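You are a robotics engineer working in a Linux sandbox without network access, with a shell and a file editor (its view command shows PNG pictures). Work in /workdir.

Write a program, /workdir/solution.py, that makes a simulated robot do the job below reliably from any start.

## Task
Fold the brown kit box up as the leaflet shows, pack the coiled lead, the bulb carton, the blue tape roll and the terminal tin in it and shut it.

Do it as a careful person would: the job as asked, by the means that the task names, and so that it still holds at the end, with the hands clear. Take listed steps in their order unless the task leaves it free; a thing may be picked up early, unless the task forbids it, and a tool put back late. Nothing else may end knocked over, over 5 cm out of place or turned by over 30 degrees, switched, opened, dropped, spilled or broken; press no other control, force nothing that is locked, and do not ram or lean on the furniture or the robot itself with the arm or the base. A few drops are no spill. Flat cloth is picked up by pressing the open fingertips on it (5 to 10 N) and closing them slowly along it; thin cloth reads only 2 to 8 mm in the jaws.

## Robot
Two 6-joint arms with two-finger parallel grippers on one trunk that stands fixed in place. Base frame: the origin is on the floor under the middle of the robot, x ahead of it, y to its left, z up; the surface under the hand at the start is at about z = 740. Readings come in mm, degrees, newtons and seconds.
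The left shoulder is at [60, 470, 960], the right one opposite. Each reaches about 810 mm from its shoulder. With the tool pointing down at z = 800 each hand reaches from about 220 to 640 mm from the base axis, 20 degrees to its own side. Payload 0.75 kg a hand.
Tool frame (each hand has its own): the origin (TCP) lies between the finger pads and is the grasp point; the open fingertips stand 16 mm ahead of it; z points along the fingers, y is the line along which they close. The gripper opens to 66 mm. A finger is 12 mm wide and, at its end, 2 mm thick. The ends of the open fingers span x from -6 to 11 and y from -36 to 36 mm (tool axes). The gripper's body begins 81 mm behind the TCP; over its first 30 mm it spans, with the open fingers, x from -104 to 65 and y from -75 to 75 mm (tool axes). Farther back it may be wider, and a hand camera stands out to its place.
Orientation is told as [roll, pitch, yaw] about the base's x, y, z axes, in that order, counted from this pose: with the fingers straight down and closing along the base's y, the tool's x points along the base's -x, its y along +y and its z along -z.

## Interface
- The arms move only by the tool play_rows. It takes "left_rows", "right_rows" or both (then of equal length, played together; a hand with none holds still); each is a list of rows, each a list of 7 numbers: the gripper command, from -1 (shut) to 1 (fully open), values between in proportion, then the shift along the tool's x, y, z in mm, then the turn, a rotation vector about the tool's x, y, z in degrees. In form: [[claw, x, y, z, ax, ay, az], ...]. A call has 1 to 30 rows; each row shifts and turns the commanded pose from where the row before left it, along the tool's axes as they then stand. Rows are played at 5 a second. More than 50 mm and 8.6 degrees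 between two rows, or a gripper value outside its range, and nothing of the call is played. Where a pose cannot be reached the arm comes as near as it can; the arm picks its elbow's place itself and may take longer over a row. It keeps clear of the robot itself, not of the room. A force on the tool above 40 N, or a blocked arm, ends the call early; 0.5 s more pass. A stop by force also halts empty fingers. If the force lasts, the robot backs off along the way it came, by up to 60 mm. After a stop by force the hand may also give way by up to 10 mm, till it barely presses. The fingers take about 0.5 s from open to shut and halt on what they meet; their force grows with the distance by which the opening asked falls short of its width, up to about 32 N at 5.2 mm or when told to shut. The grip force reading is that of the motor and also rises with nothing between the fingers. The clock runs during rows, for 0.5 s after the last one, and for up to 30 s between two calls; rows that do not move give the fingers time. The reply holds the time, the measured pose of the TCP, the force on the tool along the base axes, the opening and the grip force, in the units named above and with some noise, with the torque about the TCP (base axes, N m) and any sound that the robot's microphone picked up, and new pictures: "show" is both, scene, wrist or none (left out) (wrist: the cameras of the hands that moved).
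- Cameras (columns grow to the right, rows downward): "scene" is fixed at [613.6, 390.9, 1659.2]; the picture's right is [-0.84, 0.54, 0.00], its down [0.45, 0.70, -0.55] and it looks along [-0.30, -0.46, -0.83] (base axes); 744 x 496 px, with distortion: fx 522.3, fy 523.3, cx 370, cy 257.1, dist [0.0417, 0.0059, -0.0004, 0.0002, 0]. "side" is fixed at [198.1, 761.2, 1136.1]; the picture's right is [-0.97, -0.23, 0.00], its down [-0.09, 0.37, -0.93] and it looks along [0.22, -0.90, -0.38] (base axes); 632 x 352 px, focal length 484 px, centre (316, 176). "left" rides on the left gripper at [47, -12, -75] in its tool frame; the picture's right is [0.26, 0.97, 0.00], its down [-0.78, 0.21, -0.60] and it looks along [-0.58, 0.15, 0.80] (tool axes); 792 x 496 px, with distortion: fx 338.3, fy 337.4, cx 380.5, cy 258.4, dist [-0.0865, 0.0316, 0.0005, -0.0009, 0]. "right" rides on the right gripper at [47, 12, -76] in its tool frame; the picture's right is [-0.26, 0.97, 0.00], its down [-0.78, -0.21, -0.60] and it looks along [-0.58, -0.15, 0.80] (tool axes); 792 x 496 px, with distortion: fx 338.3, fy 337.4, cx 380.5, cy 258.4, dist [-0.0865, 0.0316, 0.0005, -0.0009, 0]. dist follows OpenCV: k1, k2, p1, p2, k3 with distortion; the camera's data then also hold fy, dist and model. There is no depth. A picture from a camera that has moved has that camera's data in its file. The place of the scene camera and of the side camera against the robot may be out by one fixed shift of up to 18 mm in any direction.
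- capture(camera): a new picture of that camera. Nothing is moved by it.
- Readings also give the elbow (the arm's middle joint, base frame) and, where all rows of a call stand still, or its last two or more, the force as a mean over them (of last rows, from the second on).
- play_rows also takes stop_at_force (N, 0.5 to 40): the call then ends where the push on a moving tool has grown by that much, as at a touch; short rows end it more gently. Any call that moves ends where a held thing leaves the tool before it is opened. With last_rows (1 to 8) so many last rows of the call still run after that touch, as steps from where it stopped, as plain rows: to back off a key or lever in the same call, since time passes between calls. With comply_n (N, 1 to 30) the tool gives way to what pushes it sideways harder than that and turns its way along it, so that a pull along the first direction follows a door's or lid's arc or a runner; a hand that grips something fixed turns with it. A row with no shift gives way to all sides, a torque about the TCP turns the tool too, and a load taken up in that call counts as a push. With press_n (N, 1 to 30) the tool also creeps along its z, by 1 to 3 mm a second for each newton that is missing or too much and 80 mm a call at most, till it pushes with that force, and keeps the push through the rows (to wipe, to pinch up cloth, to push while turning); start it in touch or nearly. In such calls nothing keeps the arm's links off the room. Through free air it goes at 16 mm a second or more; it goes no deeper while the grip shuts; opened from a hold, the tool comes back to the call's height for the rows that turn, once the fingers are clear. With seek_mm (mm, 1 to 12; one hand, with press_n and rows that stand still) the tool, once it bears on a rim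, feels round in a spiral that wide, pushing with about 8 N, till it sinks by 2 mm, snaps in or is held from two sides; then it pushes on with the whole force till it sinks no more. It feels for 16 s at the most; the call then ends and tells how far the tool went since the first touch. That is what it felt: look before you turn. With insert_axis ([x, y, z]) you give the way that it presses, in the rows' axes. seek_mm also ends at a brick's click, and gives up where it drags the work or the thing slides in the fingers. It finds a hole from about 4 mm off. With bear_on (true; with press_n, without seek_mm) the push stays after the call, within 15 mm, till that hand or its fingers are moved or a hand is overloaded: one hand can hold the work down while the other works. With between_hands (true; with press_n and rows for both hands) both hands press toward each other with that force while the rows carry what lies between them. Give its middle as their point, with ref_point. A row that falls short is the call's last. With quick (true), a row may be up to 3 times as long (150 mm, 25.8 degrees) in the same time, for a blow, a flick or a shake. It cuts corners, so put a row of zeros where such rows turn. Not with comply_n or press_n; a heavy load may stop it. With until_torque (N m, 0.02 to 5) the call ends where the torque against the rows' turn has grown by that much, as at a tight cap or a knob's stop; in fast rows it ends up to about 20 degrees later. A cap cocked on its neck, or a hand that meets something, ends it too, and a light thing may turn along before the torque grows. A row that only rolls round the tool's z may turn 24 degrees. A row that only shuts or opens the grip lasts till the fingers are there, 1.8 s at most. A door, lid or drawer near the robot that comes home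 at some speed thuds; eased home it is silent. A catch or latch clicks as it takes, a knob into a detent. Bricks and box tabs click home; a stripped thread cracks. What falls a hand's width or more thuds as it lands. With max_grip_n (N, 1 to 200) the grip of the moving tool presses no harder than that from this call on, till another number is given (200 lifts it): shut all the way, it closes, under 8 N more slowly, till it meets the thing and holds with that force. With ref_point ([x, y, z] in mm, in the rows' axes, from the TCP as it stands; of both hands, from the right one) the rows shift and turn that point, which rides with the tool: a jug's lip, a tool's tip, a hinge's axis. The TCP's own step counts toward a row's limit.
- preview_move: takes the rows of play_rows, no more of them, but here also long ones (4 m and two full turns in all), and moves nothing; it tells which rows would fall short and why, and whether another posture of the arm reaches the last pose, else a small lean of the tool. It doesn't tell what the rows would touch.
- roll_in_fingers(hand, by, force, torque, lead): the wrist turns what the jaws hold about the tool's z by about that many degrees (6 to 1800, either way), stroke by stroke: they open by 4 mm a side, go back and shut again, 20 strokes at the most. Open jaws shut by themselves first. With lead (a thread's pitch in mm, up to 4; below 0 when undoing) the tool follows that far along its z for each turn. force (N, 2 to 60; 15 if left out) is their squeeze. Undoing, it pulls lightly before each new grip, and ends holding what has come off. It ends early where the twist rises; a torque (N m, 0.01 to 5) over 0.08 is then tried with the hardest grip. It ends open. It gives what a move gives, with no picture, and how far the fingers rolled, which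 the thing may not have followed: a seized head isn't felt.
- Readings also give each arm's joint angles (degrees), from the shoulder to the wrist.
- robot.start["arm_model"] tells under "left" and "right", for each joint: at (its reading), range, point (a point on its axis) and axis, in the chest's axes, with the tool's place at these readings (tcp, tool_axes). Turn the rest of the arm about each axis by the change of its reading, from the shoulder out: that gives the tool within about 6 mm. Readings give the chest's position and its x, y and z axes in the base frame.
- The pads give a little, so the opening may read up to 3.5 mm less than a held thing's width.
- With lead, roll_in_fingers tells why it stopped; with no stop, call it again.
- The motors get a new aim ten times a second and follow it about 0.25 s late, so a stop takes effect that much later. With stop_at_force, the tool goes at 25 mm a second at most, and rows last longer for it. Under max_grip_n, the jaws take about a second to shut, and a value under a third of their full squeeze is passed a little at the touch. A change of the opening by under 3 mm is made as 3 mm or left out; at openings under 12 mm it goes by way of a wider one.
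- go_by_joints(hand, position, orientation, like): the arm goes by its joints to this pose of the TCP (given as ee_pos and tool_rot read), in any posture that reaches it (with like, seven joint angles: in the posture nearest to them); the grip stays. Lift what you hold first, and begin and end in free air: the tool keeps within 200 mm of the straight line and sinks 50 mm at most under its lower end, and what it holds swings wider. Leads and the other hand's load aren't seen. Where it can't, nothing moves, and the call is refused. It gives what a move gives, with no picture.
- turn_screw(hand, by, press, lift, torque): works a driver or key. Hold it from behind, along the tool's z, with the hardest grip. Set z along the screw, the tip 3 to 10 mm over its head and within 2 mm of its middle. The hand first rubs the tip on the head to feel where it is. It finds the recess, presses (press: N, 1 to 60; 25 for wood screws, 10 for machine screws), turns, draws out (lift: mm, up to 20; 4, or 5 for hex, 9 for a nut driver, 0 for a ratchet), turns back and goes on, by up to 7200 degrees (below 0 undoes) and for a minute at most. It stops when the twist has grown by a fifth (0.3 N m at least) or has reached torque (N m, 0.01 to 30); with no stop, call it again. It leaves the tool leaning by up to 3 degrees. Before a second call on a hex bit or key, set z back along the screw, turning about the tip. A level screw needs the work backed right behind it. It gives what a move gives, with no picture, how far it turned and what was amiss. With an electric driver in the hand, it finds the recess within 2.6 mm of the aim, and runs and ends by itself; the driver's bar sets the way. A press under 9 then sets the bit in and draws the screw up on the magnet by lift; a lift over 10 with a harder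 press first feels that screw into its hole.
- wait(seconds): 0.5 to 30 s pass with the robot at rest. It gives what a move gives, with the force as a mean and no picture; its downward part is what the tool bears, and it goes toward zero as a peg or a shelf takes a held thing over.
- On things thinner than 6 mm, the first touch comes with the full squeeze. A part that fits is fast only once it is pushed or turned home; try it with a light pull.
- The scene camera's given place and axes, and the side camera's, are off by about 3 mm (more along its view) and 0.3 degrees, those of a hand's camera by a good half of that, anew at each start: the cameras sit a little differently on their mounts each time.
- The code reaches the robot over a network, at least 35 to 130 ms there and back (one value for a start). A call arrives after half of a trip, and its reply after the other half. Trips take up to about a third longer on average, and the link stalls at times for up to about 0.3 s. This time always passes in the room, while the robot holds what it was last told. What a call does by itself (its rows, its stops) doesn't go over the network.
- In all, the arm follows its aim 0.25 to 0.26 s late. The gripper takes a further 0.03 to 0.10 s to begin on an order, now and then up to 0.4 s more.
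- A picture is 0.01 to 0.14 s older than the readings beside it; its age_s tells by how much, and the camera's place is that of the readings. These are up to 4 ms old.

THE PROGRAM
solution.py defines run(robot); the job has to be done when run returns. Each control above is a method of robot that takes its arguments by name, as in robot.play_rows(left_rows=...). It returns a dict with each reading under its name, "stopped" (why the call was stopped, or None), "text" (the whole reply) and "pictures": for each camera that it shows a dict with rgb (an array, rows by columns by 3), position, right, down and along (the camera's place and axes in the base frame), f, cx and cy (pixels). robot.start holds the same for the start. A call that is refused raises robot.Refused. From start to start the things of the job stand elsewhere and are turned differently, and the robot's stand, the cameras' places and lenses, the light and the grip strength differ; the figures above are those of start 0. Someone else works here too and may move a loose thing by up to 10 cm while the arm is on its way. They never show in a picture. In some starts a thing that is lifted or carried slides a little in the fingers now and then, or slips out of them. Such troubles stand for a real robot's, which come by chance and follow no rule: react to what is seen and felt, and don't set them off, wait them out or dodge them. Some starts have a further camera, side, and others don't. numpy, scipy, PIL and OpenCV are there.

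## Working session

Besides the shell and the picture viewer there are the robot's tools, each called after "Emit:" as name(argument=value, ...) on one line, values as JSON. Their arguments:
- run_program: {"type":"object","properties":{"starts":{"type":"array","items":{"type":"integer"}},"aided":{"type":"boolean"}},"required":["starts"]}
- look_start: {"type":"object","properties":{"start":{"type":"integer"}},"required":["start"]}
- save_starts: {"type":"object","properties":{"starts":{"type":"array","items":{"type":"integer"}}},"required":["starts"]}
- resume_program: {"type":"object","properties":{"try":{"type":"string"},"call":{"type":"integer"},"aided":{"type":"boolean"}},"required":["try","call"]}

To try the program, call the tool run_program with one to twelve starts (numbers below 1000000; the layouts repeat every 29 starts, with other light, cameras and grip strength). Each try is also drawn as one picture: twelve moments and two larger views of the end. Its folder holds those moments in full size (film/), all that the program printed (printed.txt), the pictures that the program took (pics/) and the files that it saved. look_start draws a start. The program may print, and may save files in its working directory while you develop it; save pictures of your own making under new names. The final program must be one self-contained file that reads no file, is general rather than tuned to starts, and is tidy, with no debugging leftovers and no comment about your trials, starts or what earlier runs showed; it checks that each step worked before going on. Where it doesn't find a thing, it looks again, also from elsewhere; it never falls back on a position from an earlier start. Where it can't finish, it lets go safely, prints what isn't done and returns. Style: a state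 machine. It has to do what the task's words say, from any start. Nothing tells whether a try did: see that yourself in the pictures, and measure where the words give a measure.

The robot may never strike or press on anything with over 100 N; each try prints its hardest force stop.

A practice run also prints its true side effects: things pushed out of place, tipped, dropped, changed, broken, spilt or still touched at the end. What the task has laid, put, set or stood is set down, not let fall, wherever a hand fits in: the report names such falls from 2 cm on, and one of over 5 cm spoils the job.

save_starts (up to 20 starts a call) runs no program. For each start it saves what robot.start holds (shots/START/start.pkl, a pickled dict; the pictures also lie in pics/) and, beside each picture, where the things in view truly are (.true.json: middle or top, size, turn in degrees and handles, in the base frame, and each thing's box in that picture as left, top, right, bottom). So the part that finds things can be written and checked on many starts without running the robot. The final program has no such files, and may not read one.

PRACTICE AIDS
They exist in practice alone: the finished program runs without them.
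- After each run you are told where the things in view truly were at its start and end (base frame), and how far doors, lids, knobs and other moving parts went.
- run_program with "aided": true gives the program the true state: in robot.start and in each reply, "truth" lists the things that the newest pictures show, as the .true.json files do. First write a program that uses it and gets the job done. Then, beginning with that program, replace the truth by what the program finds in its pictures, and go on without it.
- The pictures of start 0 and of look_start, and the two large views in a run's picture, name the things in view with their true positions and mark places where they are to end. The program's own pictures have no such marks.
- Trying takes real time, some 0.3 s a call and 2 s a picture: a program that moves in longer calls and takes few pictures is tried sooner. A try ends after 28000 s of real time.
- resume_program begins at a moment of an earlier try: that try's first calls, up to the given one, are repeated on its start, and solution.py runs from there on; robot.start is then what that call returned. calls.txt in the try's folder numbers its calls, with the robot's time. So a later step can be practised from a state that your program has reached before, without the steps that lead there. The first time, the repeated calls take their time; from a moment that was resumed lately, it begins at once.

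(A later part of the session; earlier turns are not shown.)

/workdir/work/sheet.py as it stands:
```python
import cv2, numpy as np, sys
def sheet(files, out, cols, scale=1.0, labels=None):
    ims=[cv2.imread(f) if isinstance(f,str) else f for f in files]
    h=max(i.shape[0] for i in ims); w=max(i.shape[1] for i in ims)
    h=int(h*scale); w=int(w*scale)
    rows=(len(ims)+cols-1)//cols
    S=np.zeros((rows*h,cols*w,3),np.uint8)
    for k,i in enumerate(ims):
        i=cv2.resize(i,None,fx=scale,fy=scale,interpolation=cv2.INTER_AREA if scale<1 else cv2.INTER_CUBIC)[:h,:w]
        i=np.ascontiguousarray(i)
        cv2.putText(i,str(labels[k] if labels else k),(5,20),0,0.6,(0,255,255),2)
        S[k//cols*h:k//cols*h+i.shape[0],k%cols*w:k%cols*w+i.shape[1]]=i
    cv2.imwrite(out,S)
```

View /workdir/work/s.png

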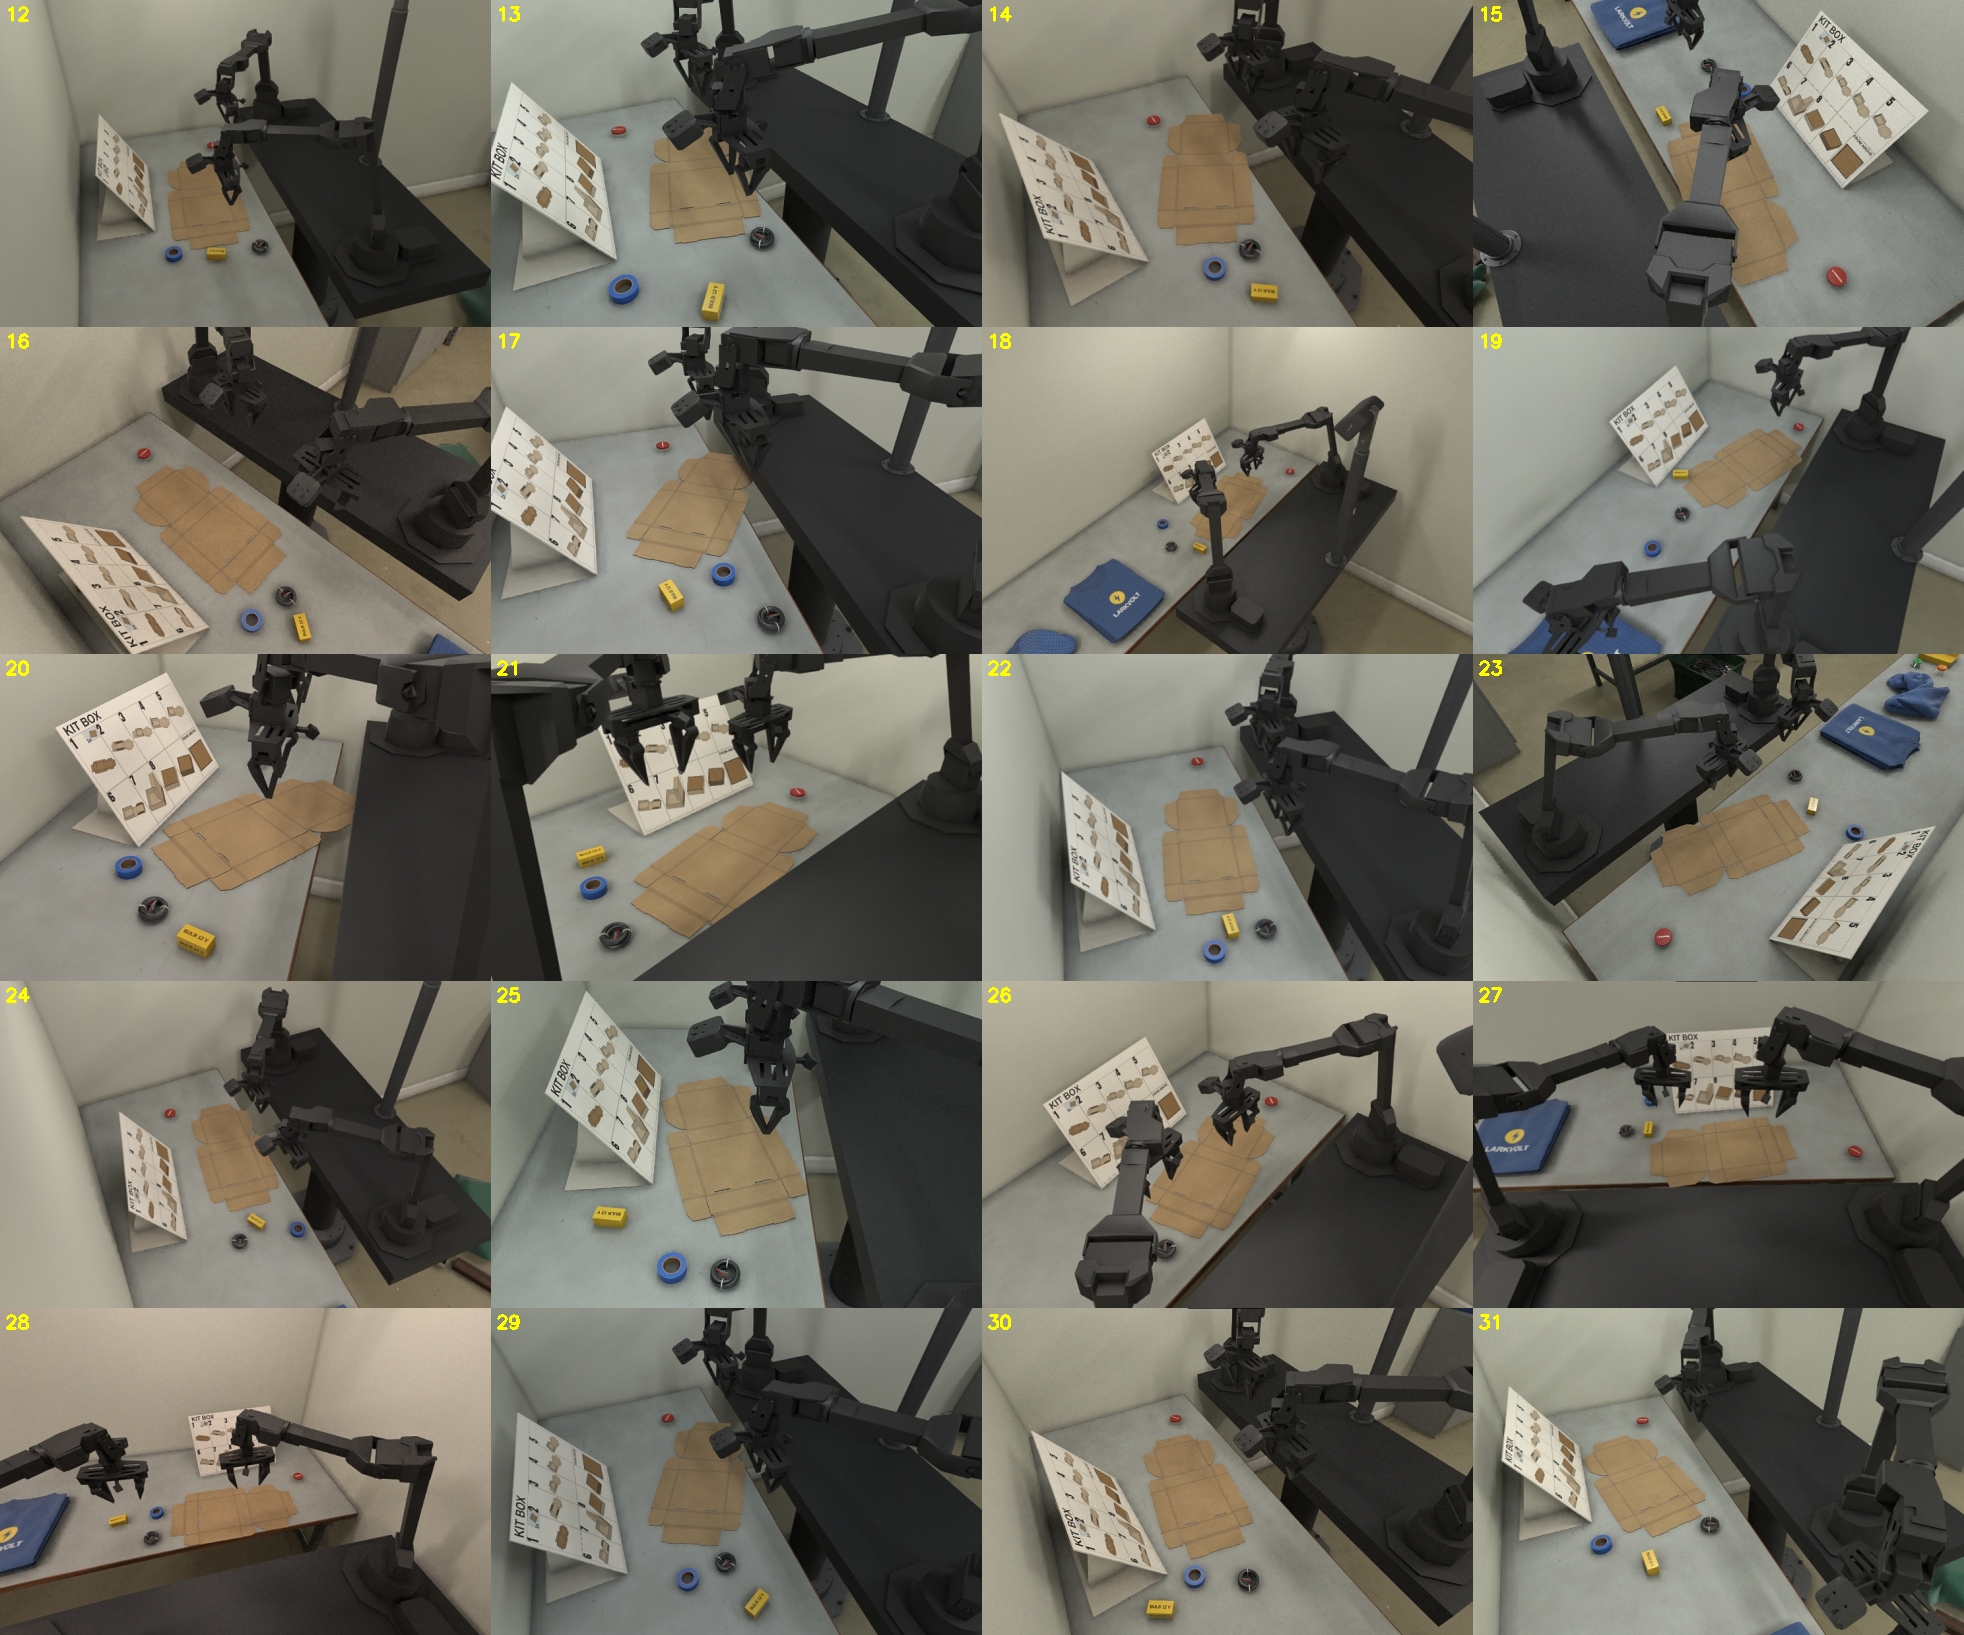

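```bash
cd /workdir; python3 - <<'E'
import cv2
im=cv2.imread('shots/5/pics/000_scene.png')[0:260,20:310]
cv2.imwrite('work/a.png',cv2.resize(im,None,fx=4,fy=4,interpolation=cv2.INTER_CUBIC))
import sys; sys.path.insert(0,'work')
from sheet import sheet
sheet([f'shots/{i}/pics/000_{c}.png' for i in (0,5,12) for c in ('left','right')],'work/s.png',2,1)
E
python3 - <<'E'
import json,glob
for i in (5,16):
  th={}
  for f in glob.glob(f'/workdir/shots/{i}/pics/000_*.true.json'):
    for t in json.load(open(f))['things']: th[t['name']]=t
  for t in th.values(): t.pop('box',0); print(t)
E
```

```text
{'name': 'brown kit box', 'centre': [413.0, 9.0, 741.0], 'size': [172.0, 171.0, 2.0], 'yaw': 179.0, 'tilt': 0, 'foot_top_z': [740.0, 742.0]}
{'name': 'coiled lead', 'centre': [277.0, 240.0, 750.0], 'size': [57.0, 54.0, 21.0], 'yaw': 178.0, 'tilt': 0, 'foot_top_z': [740.0, 761.0]}
{'name': 'brown kit box inside', 'top': [413.0, 8.0, 742.0], 'size': [146.0, 136.0], 'yaw': 179.0}
{'name': 'bulb carton', 'centre': [526.0, 295.0, 754.0], 'size': [60.0, 30.0, 28.0], 'yaw': -119.0, 'tilt': 0, 'foot_top_z': [740.0, 768.0]}
{'name': 'blue tape roll', 'centre': [604.0, 184.0, 749.0], 'size': [54.0, 54.0, 19.0], 'yaw': 116.0, 'tilt': 0, 'foot_top_z': [740.0, 759.0]}
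{'name': 'terminal tin', 'centre': [328.0, -432.0, 750.0], 'size': [48.0, 48.0, 21.0], 'yaw': 172.0, 'tilt': 0, 'foot_top_z': [740.0, 761.0]}
{'name': 'brown kit box right back ear', 'centre': [299.0, -101.0, 741.0], 'handles': [[303.0, -123.0, 741.0]], 'moves': 'turns', 'axis': [-1.0, 0.02, 0.0], 'pivot': [299.0, -72.0, 741.0], 'now': 0.0, 'shut_open': [90.0, 0.0]}
{'name': 'brown kit box back wall', 'centre': [411.0, -103.0, 741.0], 'moves': 'turns', 'axis': [-1.0, 0.02, 0.0], 'pivot': [412.0, -77.0, 741.0], 'now': -0.0, 'shut_open': [90.0, 0.0]}
{'name': 'brown kit box inner wall', 'centre': [416.0, 179.0, 741.0], 'handles': [[416.0, 197.0, 741.0]], 'moves': 'turns', 'axis': [1.0, -0.02, 0.0], 'pivot': [415.0, 153.0, 741.0], 'now': -0.0, 'shut_open': [90.0, 0.0]}
{'name': 'brown kit box right side', 'centre': [300.0, 11.0, 741.0], 'moves': 'turns', 'axis': [0.02, 1.0, 0.0], 'pivot': [327.0, 10.0, 741.0], 'now': -0.0, 'shut_open': [90.0, 0.0]}
{'name': 'brown kit box right lid wing', 'centre': [306.0, -212.0, 741.0], 'handles': [[290.0, -224.0, 741.0]], 'moves': 'turns', 'axis': [0.02, 1.0, 0.0], 'pivot': [327.0, -209.0, 741.0], 'now': 0.0, 'shut_open': [90.0, 0.0]}
{'name': 'brown kit box wall top', 'centre': [415.0, 150.0, 741.0], 'moves': 'turns', 'axis': [1.0, -0.02, 0.0], 'pivot': [415.0, 147.0, 741.0], 'now': -0.0, 'shut_open': [90.0, 0.0]}
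{'name': 'brown kit box lid', 'centre': [409.0, -210.0, 741.0], 'moves': 'turns', 'axis': [-1.0, 0.02, 0.0], 'pivot': [411.0, -129.0, 741.0], 'now': 0.0, 'shut_open': [90.0, 0.0]}
{'name': 'brown kit box front wall', 'centre': [415.0, 121.0, 741.0], 'moves': 'turns', 'axis': [1.0, -0.02, 0.0], 'pivot': [414.0, 95.0, 741.0], 'now': -0.0, 'shut_open': [90.0, 0.0]}
{'name': 'brown kit box left front ear', 'centre': [527.0, 119.0, 741.0], 'handles': [[517.0, 142.0, 741.0]], 'moves': 'turns', 'axis': [1.0, -0.02, 0.0], 'pivot': [527.0, 90.0, 741.0], 'now': -0.0, 'shut_open': [90.0, 0.0]}
{'name': 'brown kit box left back ear', 'centre': [524.0, -104.0, 741.0], 'handles': [[513.0, -126.0, 741.0]], 'moves': 'turns', 'axis': [-1.0, 0.02, 0.0], 'pivot': [525.0, -76.0, 741.0], 'now': 0.0, 'shut_open': [90.0, 0.0]}
{'name': 'brown kit box', 'centre': [448.0, -6.0, 741.0], 'size': [172.0, 171.0, 2.0], 'yaw': -179.0, 'tilt': 0, 'foot_top_z': [740.0, 742.0]}
{'name': 'coiled lead', 'centre': [466.0, 267.0, 750.0], 'size': [57.0, 54.0, 21.0], 'yaw': 85.0, 'tilt': 0, 'foot_top_z': [740.0, 761.0]}
{'name': 'brown kit box inside', 'top': [448.0, -7.0, 742.0], 'size': [146.0, 136.0], 'yaw': -179.0}
{'name': 'bulb carton', 'centre': [504.0, 346.0, 754.0], 'size': [60.0, 30.0, 28.0], 'yaw': -127.0, 'tilt': 0, 'foot_top_z': [740.0, 768.0]}
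{'name': 'blue tape roll', 'centre': [577.0, 241.0, 749.0], 'size': [54.0, 54.0, 19.0], 'yaw': -103.0, 'tilt': 0, 'foot_top_z': [740.0, 759.0]}
{'name': 'terminal tin', 'centre': [408.0, -443.0, 750.0], 'size': [48.0, 48.0, 21.0], 'yaw': 11.0, 'tilt': 0, 'foot_top_z': [740.0, 761.0]}
{'name': 'brown kit box right back ear', 'centre': [337.0, -118.0, 741.0], 'handles': [[342.0, -140.0, 741.0]], 'moves': 'turns', 'axis': [-1.0, -0.01, 0.0], 'pivot': [336.0, -90.0, 741.0], 'now': 0.0, 'shut_open': [90.0, 0.0]}
{'name': 'brown kit box right side', 'centre': [336.0, -7.0, 741.0], 'moves': 'turns', 'axis': [-0.01, 1.0, 0.0], 'pivot': [362.0, -7.0, 741.0], 'now': -0.0, 'shut_open': [90.0, 0.0]}
{'name': 'brown kit box inner wall', 'centre': [447.0, 164.0, 741.0], 'handles': [[447.0, 182.0, 741.0]], 'moves': 'turns', 'axis': [1.0, 0.01, 0.0], 'pivot': [447.0, 138.0, 741.0], 'now': -0.0, 'shut_open': [90.0, 0.0]}
{'name': 'brown kit box right front ear', 'centre': [335.0, 105.0, 741.0], 'handles': [[339.0, 128.0, 741.0]], 'moves': 'turns', 'axis': [1.0, 0.01, 0.0], 'pivot': [334.0, 76.0, 741.0], 'now': -0.0, 'shut_open': [90.0, 0.0]}
{'name': 'brown kit box wall top', 'centre': [447.0, 135.0, 741.0], 'moves': 'turns', 'axis': [1.0, 0.01, 0.0], 'pivot': [447.0, 132.0, 741.0], 'now': -0.0, 'shut_open': [90.0, 0.0]}
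{'name': 'brown kit box right lid wing', 'centre': [348.0, -230.0, 741.0], 'handles': [[331.0, -243.0, 741.0]], 'moves': 'turns', 'axis': [-0.01, 1.0, 0.0], 'pivot': [368.0, -226.0, 741.0], 'now': 0.0, 'shut_open': [90.0, 0.0]}
{'name': 'brown kit box back wall', 'centre': [449.0, -118.0, 741.0], 'moves': 'turns', 'axis': [-1.0, -0.01, 0.0], 'pivot': [449.0, -92.0, 741.0], 'now': -0.0, 'shut_open': [90.0, 0.0]}
{'name': 'brown kit box front wall', 'centre': [447.0, 106.0, 741.0], 'moves': 'turns', 'axis': [1.0, 0.01, 0.0], 'pivot': [448.0, 80.0, 741.0], 'now': -0.0, 'shut_open': [90.0, 0.0]}
{'name': 'brown kit box lid', 'centre': [450.0, -225.0, 741.0], 'moves': 'turns', 'axis': [-1.0, -0.01, 0.0], 'pivot': [450.0, -144.0, 741.0], 'now': 0.0, 'shut_open': [90.0, 0.0]}
{'name': 'brown kit box left front ear', 'centre': [560.0, 107.0, 741.0], 'handles': [[549.0, 130.0, 741.0]], 'moves': 'turns', 'axis': [1.0, 0.01, 0.0], 'pivot': [561.0, 78.0, 741.0], 'now': -0.0, 'shut_open': [90.0, 0.0]}
```

View /workdir/work/a.png

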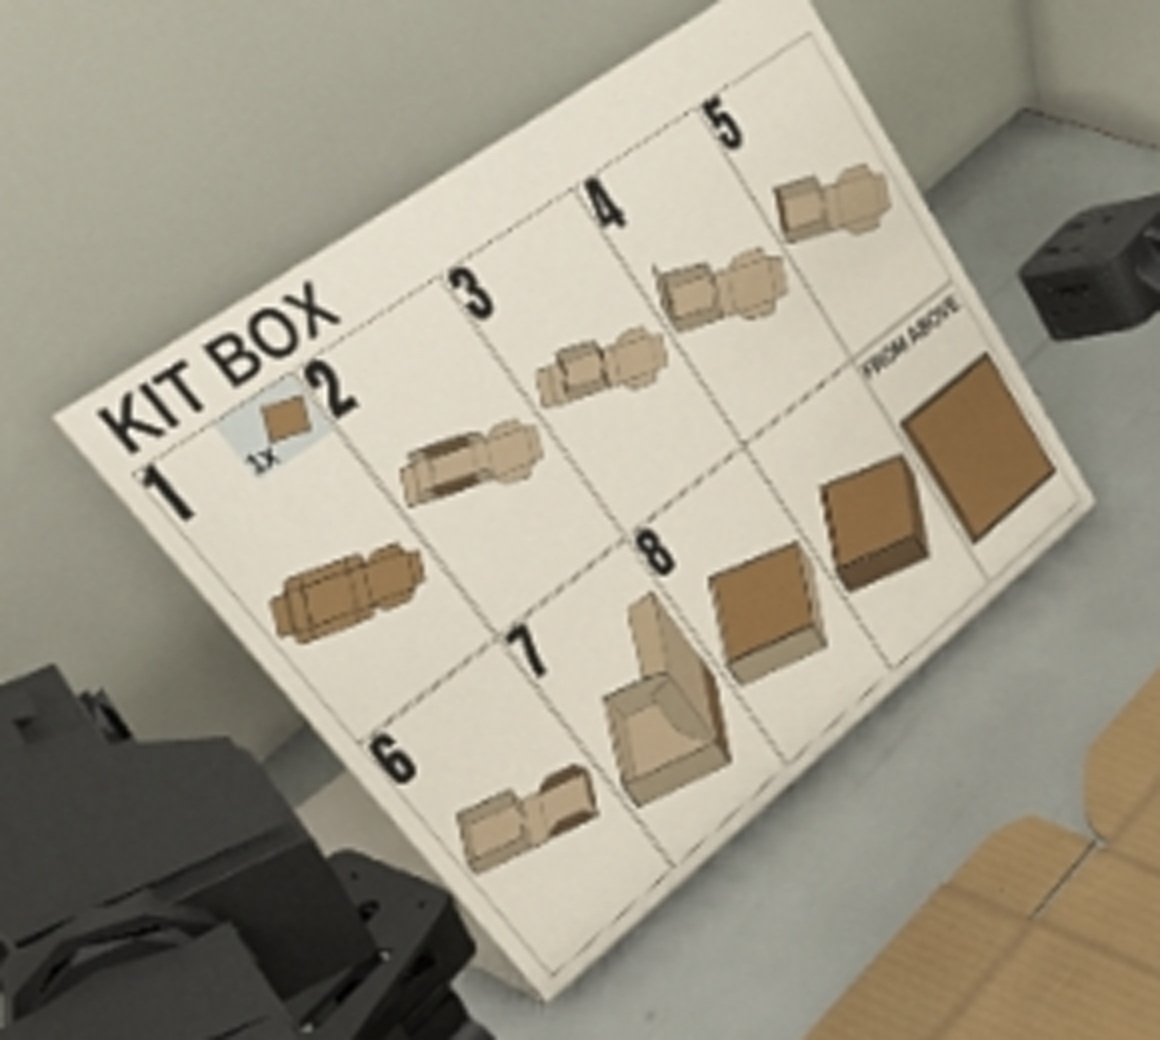

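View /workdir/work/s.png

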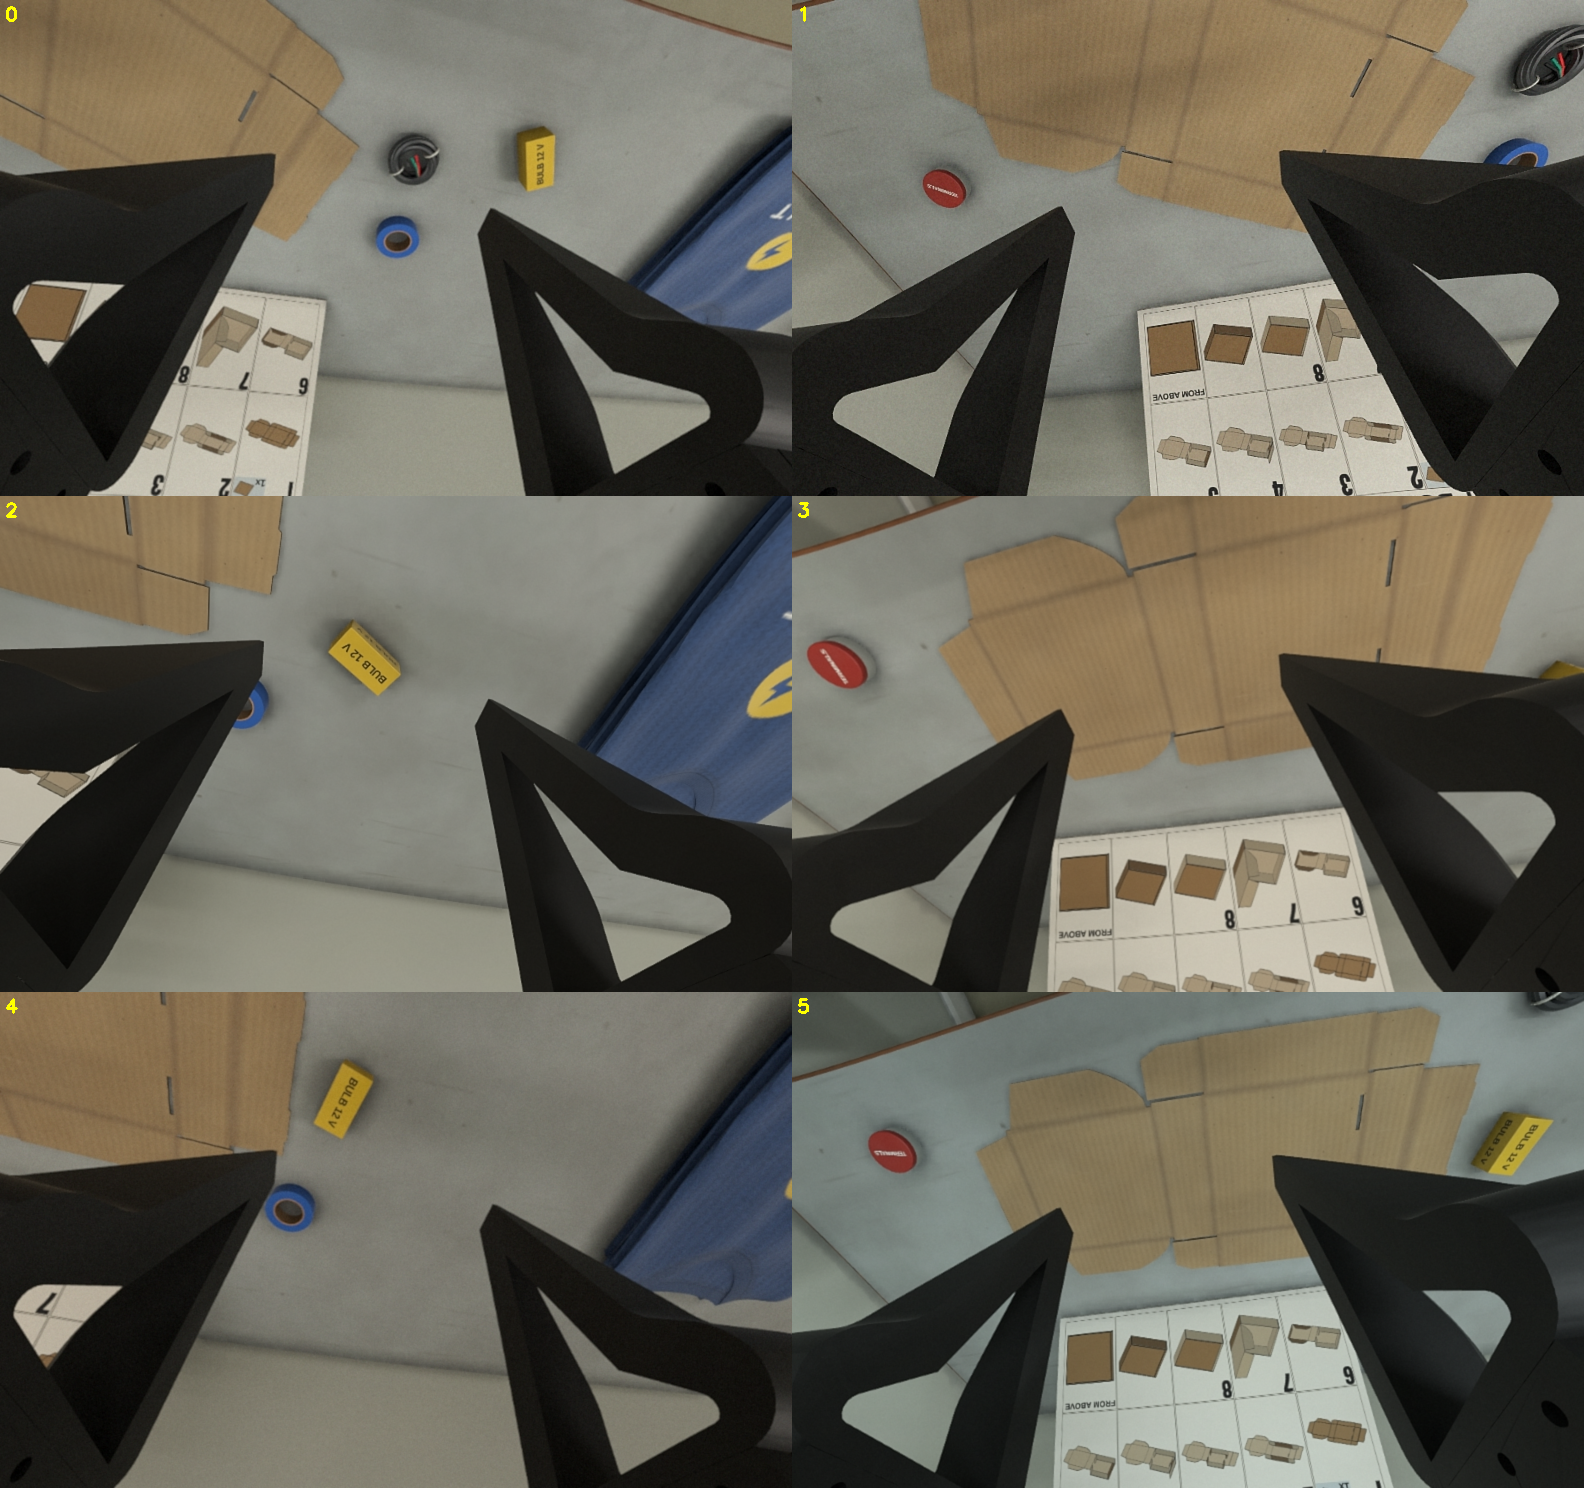

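```bash
cd /workdir; pip list 2>/dev/null | head -40; which gcc g++ cc; 
cat > work/lib0.py <<'E'
import math, pickle, time
import numpy as np
import cv2
from scipy.spatial.transform import Rotation as Rot

R_DOWN = np.diag([-1.0, 1.0, -1.0])
HANDS = ("left", "right")
def unit(v):
    v = np.asarray(v, float); return v / np.linalg.norm(v)
def rpy(r): return Rot.from_euler("xyz", r, degrees=True).as_matrix() @ R_DOWN
def rotv(v): return Rot.from_rotvec(np.asarray(v, float), degrees=True).as_matrix()
def logr(R): return Rot.from_matrix(R).as_rotvec(degrees=True)
def pose(p, R):
    T = np.eye(4); T[:3, :3] = R; T[:3, 3] = p; return T
def frame(z, x=None, y=None):
    z = unit(z)
    if x is not None:
        x = unit(np.asarray(x, float) - z * np.dot(x, z)); y = np.cross(z, x)
    else:
        y = unit(np.asarray(y, float) - z * np.dot(y, z)); x = np.cross(y, z)
    return np.column_stack([x, y, z])
def blend(A, B, s):
    return pose(A[:3, 3] + s * (B[:3, 3] - A[:3, 3]), A[:3, :3] @ rotv(s * logr(A[:3, :3].T @ B[:3, :3])))
inv = np.linalg.inv
np.set_printoptions(precision=1, suppress=True, linewidth=200)

class Bot:
    def __init__(s, robot):
        s.r = robot; s.last = robot.start; s.log = []
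        s.cmd = {h: s.read(h) for h in HANDS}
        s.claw = {h: min(1, s.last[h + "_gripper_width"] / 33 - 1) for h in HANDS}
    def read(s, h): return pose(s.last[h + "_ee_pos"], rpy(s.last[h + "_tool_rot"]))
    def keep(s, r, tag=""):
        s.last = r if "left_ee_pos" in r else s.last
        s.log.append((tag, {k: v for k, v in r.items()}, dict(s.cmd)))
        return r
    def play(s, paths, **kw):
        n = max(len(p) for p in paths.values())
        for i0 in range(0, n, 30):
            args = {}
            for h, p in paths.items():
                rows = []
                for i in range(i0, min(n, i0 + 30)):
                    T, c = p[min(i, len(p) - 1)]
                    D = inv(s.cmd[h]) @ T
                    rows.append([float(c)] + D[:3, 3].tolist() + logr(D[:3, :3]).tolist())
                    s.cmd[h] = T; s.claw[h] = c
                args[h + "_rows"] = rows
            k = dict(kw)
            if i0 + 30 < n: k.pop("show", None)
            r = s.keep(s.r.play_rows(**args, **k))
            if r["stopped"]:
                print("STOPPED", r["stopped"]); break
        return r
    def line(s, A, B, c, v=30, w=8, n=1):
        n = max(n, math.ceil(np.linalg.norm(B[:3, 3] - A[:3, 3]) / v), math.ceil(np.linalg.norm(logr(A[:3, :3].T @ B[:3, :3])) / w))
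        return [(blend(A, B, (i + 1) / n), c) for i in range(n)]
    def move(s, v=30, w=8, claw=None, kw={}, **tg):
        paths = {}
        for h, Ts in tg.items():
            A = s.cmd[h]; p = []
            for T in (Ts if isinstance(Ts, list) else [Ts]):
                p += s.line(A, T, s.claw[h] if claw is None else claw, v, w); A = T
            paths[h] = p
        return s.play(paths, **kw)
    def report(s, h, tag=""):
        T = s.read(h); C = s.cmd[h]
        print(tag, h, "t", s.last["time_s"], "pos", T[:3, 3], "err", T[:3, 3] - C[:3, 3], "rerr", logr(T[:3, :3] @ C[:3, :3].T), "F", s.last[h + "_contact_force"], "w", s.last[h + "_gripper_width"], "q", s.last[h + "_joint angles"])
    def snap(s, cam, tag=""):
        r = s.r.capture(camera=cam); s.keep(r, tag); return r
    def save(s): pickle.dump(s.log, open("log.pkl", "wb"))
E
cat > work/e1.py <<'E'
def run(robot):
    b = Bot(robot)
    t0=time.time()
    def campose(h, eye, at, xhint):
        # tool pose whose camera looks from eye to at
        sg = 1 if h=="left" else -1
        Rc = np.array([[0.26*sg,0.97,0],[-0.78,0.21*sg,-0.6],[-0.58,0.15*sg,0.8]]).T
        u,_,vt=np.linalg.svd(Rc); Rc=u@vt
        al=unit(np.array(at)-eye); dn=unit(np.array(xhint)-al*np.dot(xhint,al))
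        Rw=np.column_stack([np.cross(dn,al),dn,al])
        R=Rw@Rc.T
        return pose(np.array(eye)-R@np.array([47,-12*sg,-75]),R)
    r=b.play({"left":[(b.cmd["left"],1)]*2}); print(r["text"]); print(list(r.keys()))
    for i in range(3):
        b.play({"left":[(b.cmd["left"],1)]*2}); b.report("left","still")
    b.move(left=pose([300,350,1000],rpy([0,0,0]))); b.report("left")
    for p,rp in [([380,-60,960],[0,20,0]),([420,-30,900],[0,25,0]),([420,-200,900],[0,25,0]),([420,80,880],[0,25,0]),([520,-120,960],[0,-30,0]),([560,-60,900],[0,-40,0]),([560,-180,900],[0,-40,0])]:
        r=b.move(right=pose(p,rpy(rp))); b.report("right")
        r=b.snap("right")
    print(r["text"]); print(list(r.keys())); print({k:v for k,v in r["pictures"]["right"].items() if k!="rgb"})
    b.snap("scene"); b.snap("side")
    r=robot.preview_move(right_rows=[[1,0,0,400,0,0,0]]); print(r)
    b.save(); print(time.time()-t0)
E
cat work/lib0.py work/e1.py > solution.py
```

```text
which: no gcc in (/usr/local/sbin:/usr/local/bin:/usr/sbin:/usr/bin:/sbin:/bin)
which: no g++ in (/usr/local/sbin:/usr/local/bin:/usr/sbin:/usr/bin:/sbin:/bin)
which: no cc in (/usr/local/sbin:/usr/local/bin:/usr/sbin:/usr/bin:/sbin:/bin)
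```

Emit:
run_program(starts=[5], aided=true)

```text
start 5: the program ran to its end; ended at 19 s after 22 calls; force stops 0; side effects: none; picture: runs/003_start5/film.png
truly, at the start (base frame, mm): brown kit box middle [413.0, 9.0, 741.0], turned 179.0 degrees; coiled lead middle [277.0, 240.0, 750.0], turned 178.0 degrees; brown kit box inside top [413.0, 8.0, 742.0], turned 179.0 degrees; bulb carton middle [526.0, 295.0, 754.0], turned -119.0 degrees; blue tape roll middle [604.0, 184.0, 749.0], turned 116.0 degrees; terminal tin middle [328.0, -432.0, 750.0], turned 172.0 degrees; brown kit box right back ear middle [299.0, -101.0, 741.0], turned to 0.0 degrees (shut 90.0, open 0.0); brown kit box back wall middle [411.0, -103.0, 741.0], turned to -0.0 degrees (shut 90.0, open 0.0); brown kit box inner wall middle [416.0, 179.0, 741.0], turned to -0.0 degrees (shut 90.0, open 0.0); brown kit box right side middle [300.0, 11.0, 741.0], turned to -0.0 degrees (shut 90.0, open 0.0); brown kit box right lid wing middle [306.0, -212.0, 741.0], turned to 0.0 degrees (shut 90.0, open 0.0); brown kit box wall top middle [415.0, 150.0, 741.0], turned to -0.0 degrees (shut 90.0, open 0.0); brown kit box lid middle [409.0, -210.0, 741.0], turned to 0.0 degrees (shut 90.0, open 0.0); brown kit box front wall middle [415.0, 121.0, 741.0], turned to -0.0 degrees (shut 90.0, open 0.0); brown kit box left front ear middle [527.0, 119.0, 741.0], turned to -0.0 degrees (shut 90.0, open 0.0); brown kit box left back ear middle [524.0, -104.0, 741.0], turned to 0.0 degrees (shut 90.0, open 0.0)
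truly, at the end (base frame, mm): brown kit box middle [413.0, 9.0, 741.0], turned 179.0 degrees; coiled lead middle [277.0, 240.0, 750.0], turned 178.0 degrees; brown kit box inside top [413.0, 8.0, 742.0], turned 179.0 degrees; bulb carton middle [526.0, 295.0, 754.0], turned -119.0 degrees; blue tape roll middle [604.0, 184.0, 749.0], turned 116.0 degrees; terminal tin middle [328.0, -432.0, 750.0], turned 172.0 degrees; brown kit box left lid wing middle [512.0, -216.0, 741.0], turned to 0.0 degrees (shut 90.0, open 0.0); brown kit box lid flap middle [408.0, -314.0, 741.0], turned to 0.0 degrees (shut 90.0, open 0.0); brown kit box lid middle [409.0, -210.0, 741.0], turned to 0.0 degrees (shut 90.0, open 0.0); brown kit box left back ear middle [524.0, -104.0, 741.0], turned to 0.0 degrees (shut 90.0, open 0.0); kit box leaflet middle [747.0, -147.0, 873.0], turned -94.0 degrees; brown kit box back wall middle [411.0, -103.0, 741.0], turned to -0.0 degrees (shut 90.0, open 0.0); brown kit box right lid wing middle [306.0, -212.0, 741.0], turned to 0.0 degrees (shut 90.0, open 0.0); brown kit box inner wall middle [416.0, 179.0, 741.0], turned to -0.0 degrees (shut 90.0, open 0.0); brown kit box right front ear middle [302.0, 123.0, 741.0], turned to -0.0 degrees (shut 90.0, open 0.0); brown kit box wall top middle [415.0, 150.0, 741.0], turned to -0.0 degrees (shut 90.0, open 0.0)
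truly, parts that move: brown kit box right back ear turns from 90 (shut) to 0 (open) degrees: 0 at the start, 0 to 0 on the way, 0 at the end; brown kit box back wall turns from 90 (shut) to 0 (open) degrees: -0 at the start, -0 to -0 on the way, -0 at the end; brown kit box inner wall turns from 90 (shut) to 0 (open) degrees: -0 at the start, -0 to -0 on the way, -0 at the end; brown kit box right side turns from 90 (shut) to 0 (open) degrees: -0 at the start, -0 to -0 on the way, -0 at the end; brown kit box right lid wing turns from 90 (shut) to 0 (open) degrees: 0 at the start, 0 to 0 on the way, 0 at the end; brown kit box wall top turns from 90 (shut) to 0 (open) degrees: -0 at the start, -0 to -0 on the way, -0 at the end; brown kit box lid turns from 90 (shut) to 0 (open) degrees: 0 at the start, 0 to 0 on the way, 0 at the end; brown kit box front wall turns from 90 (shut) to 0 (open) degrees: -0 at the start, -0 to -0 on the way, -0 at the end
centre': [526.0, 295.0, 754.0], 'size': [60.0, 30.0, 28.0], 'yaw': -119.0, 'tilt': 0, 'foot_top_z': [740.0, 768.0]}, {'name': 'blue tape roll', 'centre': [604.0, 184.0, 749.0], 'size': [54.0, 54.0, 19.0], 'yaw': 116.0, 'tilt': 0, 'foot_top_z': [740.0, 759.0]}, {'name': 'terminal tin', 'centre': [328.0, -432.0, 750.0], 'size': [48.0, 48.0, 21.0], 'yaw': 172.0, 'tilt': 0, 'foot_top_z': [740.0, 761.0]}, {'name': 'brown kit box left lid wing', 'centre': [512.0, -216.0, 741.0], 'handles': [[528.0, -228.0, 741.0]], 'moves': 'turns', 'axis': [-0.02, -1.0, 0.0], 'pivot': [492.0, -212.0, 741.0], 'now': 0.0, 'shut_open': [90.0, 0.0]}, {'name': 'brown kit box lid flap', 'centre': [408.0, -314.0, 741.0], 'handles': [[407.0, -329.0, 741.0]], 'moves': 'turns', 'axis': [-1.0, 0.02, 0.0], 'pivot': [408.0, -292.0, 741.0], 'now': 0.0, 'shut_open':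 [90.0, 0.0]}, {'name': 'brown kit box lid', 'centre': [409.0, -210.0, 741.0], 'moves': 'turns', 'axis': [-1.0, 0.02, 0.0], 'pivot': [411.0, -129.0, 741.0], 'now': 0.0, 'shut_open': [90.0, 0.0]}, {'name': 'brown kit box left back ear', 'centre': [524.0, -104.0, 741.0], 'handles': [[513.0, -126.0, 741.0]], 'moves': 'turns', 'axis': [-1.0, 0.02, 0.0], 'pivot': [525.0, -76.0, 741.0], 'now': 0.0, 'shut_open': [90.0, 0.0]}, {'name': 'kit box leaflet', 'centre': [747.0, -147.0, 873.0], 'size': [420.0, 193.0, 265.0], 'yaw': -94.0, 'tilt': 0, 'foot_top_z': [740.0, 1005.0]}, {'name': 'brown kit box back wall', 'centre': [411.0, -103.0, 741.0], 'moves': 'turns', 'axis': [-1.0, 0.02, 0.0], 'pivot': [412.0, -77.0, 741.0], 'now': -0.0, 'shut_open': [90.0, 0.0]}, {'name': 'brown kit box right lid wing', 'centre': [306.0, -212.0, 741.0], 'handles': [[290.0, -224.0, 741.0]], 'moves': 'turns', 'axis': [0.02, 1.0, 0.0], 'pivot': [327.0, -209.0, 741.0], 'now': 0.0, 'shut_open': [90.0, 0.0]}, {'name': 'brown kit box inner wall', 'centre': [416.0, 179.0, 741.0], 'handles': [[416.0, 197.0, 741.0]], 'moves': 'turns', 'axis': [1.0, -0.02, 0.0], 'pivot': [415.0, 153.0, 741.0], 'now': -0.0, 'shut_open': [90.0, 0.0]}, {'name': 'brown kit box right front ear', 'centre': [302.0, 123.0, 741.0], 'handles': [[307.0, 145.0, 741.0]], 'moves': 'turns', 'axis': [1.0, -0.02, 0.0], 'pivot': [301.0, 94.0, 741.0], 'now': -0.0, 'shut_open': [90.0, 0.0]}, {'name': 'brown kit box wall top', 'centre': [415.0, 150.0, 741.0], 'moves': 'turns', 'axis': [1.0, -0.02, 0.0], 'pivot': [415.0, 147.0, 741.0], 'now': -0.0, 'shut_open': [90.0, 0.0]}], 'pictures': {}}
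27.521243572235107
```

```bash
cd /workdir; ls runs/003_start5 runs/003_start5/*/; cut -c1-400 runs/003_start5/printed.txt | head -80; cat runs/003_start5/calls.txt | cut -c1-200 | head -8
python3 - <<'E'
import sys; sys.path.insert(0,'work')
from sheet import sheet
import glob
f=sorted(glob.glob('runs/003_start5/pics/*right.png'))
print(f)
sheet(f[-7:-1],'work/s.png',2,1)
E
```

```text
runs/003_start5:
calls.txt
film
film.png
log.pkl
pics
printed.txt
solution.py

runs/003_start5/film/:
00_0s.png
01_0s.png
02_6s.png
03_6s.png
04_13s.png
05_13s.png
06_18s.png
07_18s.png
08_19s.png
09_19s.png
10_19s.png
11_19s.png

runs/003_start5/pics/:
000_left.json
000_left.png
000_right.json
000_right.png
000_scene.json
000_scene.png
000_side.json
000_side.png
008_right.json
008_right.png
010_right.json
010_right.png
012_right.json
012_right.png
015_right.json
015_right.png
017_right.json
017_right.png
019_right.json
019_right.png
022_right.json
022_right.png
023_scene.json
023_scene.png
024_side.json
024_side.png
time_s: 1.0
left_ee_pos: [464.4, 287.8, 978.0]
left_tool_rot: [0.4, 0.9, -0.2]
left_contact_force: [-0.1, -0.9, 0.6]
left_mean force: [-0.06, -0.16, -0.19]
left_moment: [0.04, -0.12, 0.0]
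left_gripper_width: 66.0
left_finger_force: 0.0
left_joint angles: [24.3, 18.4, 0.0, 80.9, 0.0, 81.8, 24.1]
left_elbow: [198.0, 407.8, 1226.0]
right_ee_pos: [337.5, -101.1, 988.0]
right_tool_rot: [-0.7, 0.6, 0.2]
right_contact_force: [-1.4, -1.0, -0.5]
right_mean force: [-1.17, -1.55, -1.04]
right_moment: [0.17, -0.11, 0.0]
right_gripper_width: 66.0
right_finger_force: 0.0
right_joint angles: [53.0, 21.7, 0.0, 73.8, 0.0, 85.4, 52.8]
right_elbow: [160.0, -336.9, 1216.8]
left joints allow a turn about the tool's z of: [200.0, -150.0]
chest position: [-0.1, 0.2, 960.1]
chest axes: [[1.0, 0.0, 0.0], [0.0, 1.0, 0.0], [0.0, 0.0, 1.0]]
['stopped', 'text', 'time_s', 'left_ee_pos', 'left_tool_rot', 'left_contact_force', 'left_mean force', 'left_moment', 'left_gripper_width', 'left_finger_force', 'left_joint angles', 'left_elbow', 'right_ee_pos', 'right_tool_rot', 'right_contact_force', 'right_mean force', 'right_moment', 'right_gripper_width', 'right_finger_force', 'right_joint angles', 'right_elbow', "left joints allow a turn abo
still left t 2.0 pos [464.4 287.8 977.9] err [-0.1 -0.2 -0.1] rerr [-0.1  0.1 -0.1] F [0.0, -0.3, 0.1] w 66.0 q [24.3, 18.4, 0.0, 80.9, 0.0, 81.8, 24.1]
still left t 3.1 pos [464.3 287.8 977.9] err [-0.2 -0.2 -0.1] rerr [-0.1  0.1 -0.1] F [-0.1, 0.3, 1.4] w 66.0 q [24.3, 18.4, 0.0, 80.9, 0.0, 81.8, 24.1]
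still left t 4.1 pos [464.3 287.9 977.9] err [-0.2 -0.1 -0.1] rerr [-0.1  0.1  0. ] F [-0.3, 0.4, 1.3] w 66.0 q [24.2, 18.4, 0.0, 80.9, 0.0, 81.8, 24.0]
 left t 5.9 pos [ 302.8  350.  1000.9] err [2.8 0.  0.9] rerr [ 0.  -0.3  0.1] F [7.1, -2.3, 0.7] w 66.0 q [26.4, -15.5, 0.0, 117.9, -0.1, 77.4, 26.4]
 right t 7.5 pos [377.7 -61.5 962.9] err [-2.3 -1.5  2.9] rerr [-0.  -0.2 -0.1] F [-10.4, -11.0, -3.8] w 66.0 q [46.7, 48.2, 0.0, 35.0, 15.2, 109.9, 50.3]
 right t 8.6 pos [390.5 -51.2 943.3] err [-29.5 -21.2  43.3] rerr [ 0.  -3.8  0.1] F [-4.2, -3.6, 0.7] w 66.0 q [46.1, 60.9, 0.0, 14.6, 17.3, 118.6, 52.4]
 right t 10.6 pos [ 394.9 -221.3  936.3] err [-25.1 -21.3  36.3] rerr [-0.3 -2.6 -0.2] F [8.9, 6.0, -0.4] w 66.0 q [31.2, 27.5, 0.0, 77.6, 11.3, 94.5, 30.4]
 right t 12.9 pos [393.5 -48.8 932.5] err [ -26.5 -128.8   52.5] rerr [ 0.2 -4.   0.1] F [-2.8, -3.5, -0.2] w 66.0 q [46.1, 61.6, 0.0, 15.2, 17.0, 117.0, 51.8]
 right t 15.3 pos [ 487.5 -246.4 1006.8] err [ -32.5 -126.4   46.8] rerr [ 0.1 -2.4  0.1] F [7.2, 5.4, 0.4] w 66.0 q [34.8, 7.8, 0.0, 96.4, -23.1, 50.7, 45.5]
 right t 16.9 pos [ 527.4 -192.5  957.9] err [ -32.6 -132.5   57.9] rerr [ 0.2 -2.8 -0.3] F [-5.0, -4.0, 0.7] w 66.0 q [39.9, 19.6, 0.0, 93.6, -42.9, 39.9, 67.4]
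 right t 18.4 pos [ 531.9 -309.9  951.8] err [ -28.1 -129.9   51.8] rerr [ 0.1 -2.4 -0.4] F [7.9, 3.9, -1.8] w 66.0 q [25.5, 10.1, 0.0, 108.9, -39.9, 27.3, 56.4]
taken
['stopped', 'text', 'taken', 'truth', 'pictures']
{'position': array([ 447. , -297.3,  974.9]), 'right': array([0.2, 1. , 0.2]), 'down': array([ 0.2, -0.2,  1. ]), 'along': array([ 1. , -0.2, -0.2]), 'f': 338.3, 'cx': 380.5, 'cy': 258.4, 'fy': 337.4, 'dist': array([-0.1,  0. ,  0. , -0. ,  0. ]), 'model': 'radial', 'age_s': 0.022}
{'stopped': None, 'text': 'right hand would fall short: row 1 (row 1: joint 2 at its end (1 is at the shoulder); short by 86.0 mm and 0.0 degrees; no clear posture reaches the last pose from here)', 'right hand would fall short': 'row 1 (row 1: joint 2 at its end (1 is at the shoulder); short by 86.0 mm and 0.0 degrees; no clear posture reaches the last pose from here)', 'truth': [{'name': 'brown 
27.521243572235107
1 1.0 s play_rows
2 2.0 s play_rows
3 3.1 s play_rows
4 4.1 s play_rows
5 5.9 s play_rows
6 7.5 s play_rows
7 7.6 s capture
8 8.6 s play_rows
['runs/003_start5/pics/000_right.png', 'runs/003_start5/pics/008_right.png', 'runs/003_start5/pics/010_right.png', 'runs/003_start5/pics/012_right.png', 'runs/003_start5/pics/015_right.png', 'runs/003_start5/pics/017_right.png', 'runs/003_start5/pics/019_right.png', 'runs/003_start5/pics/022_right.png']
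```

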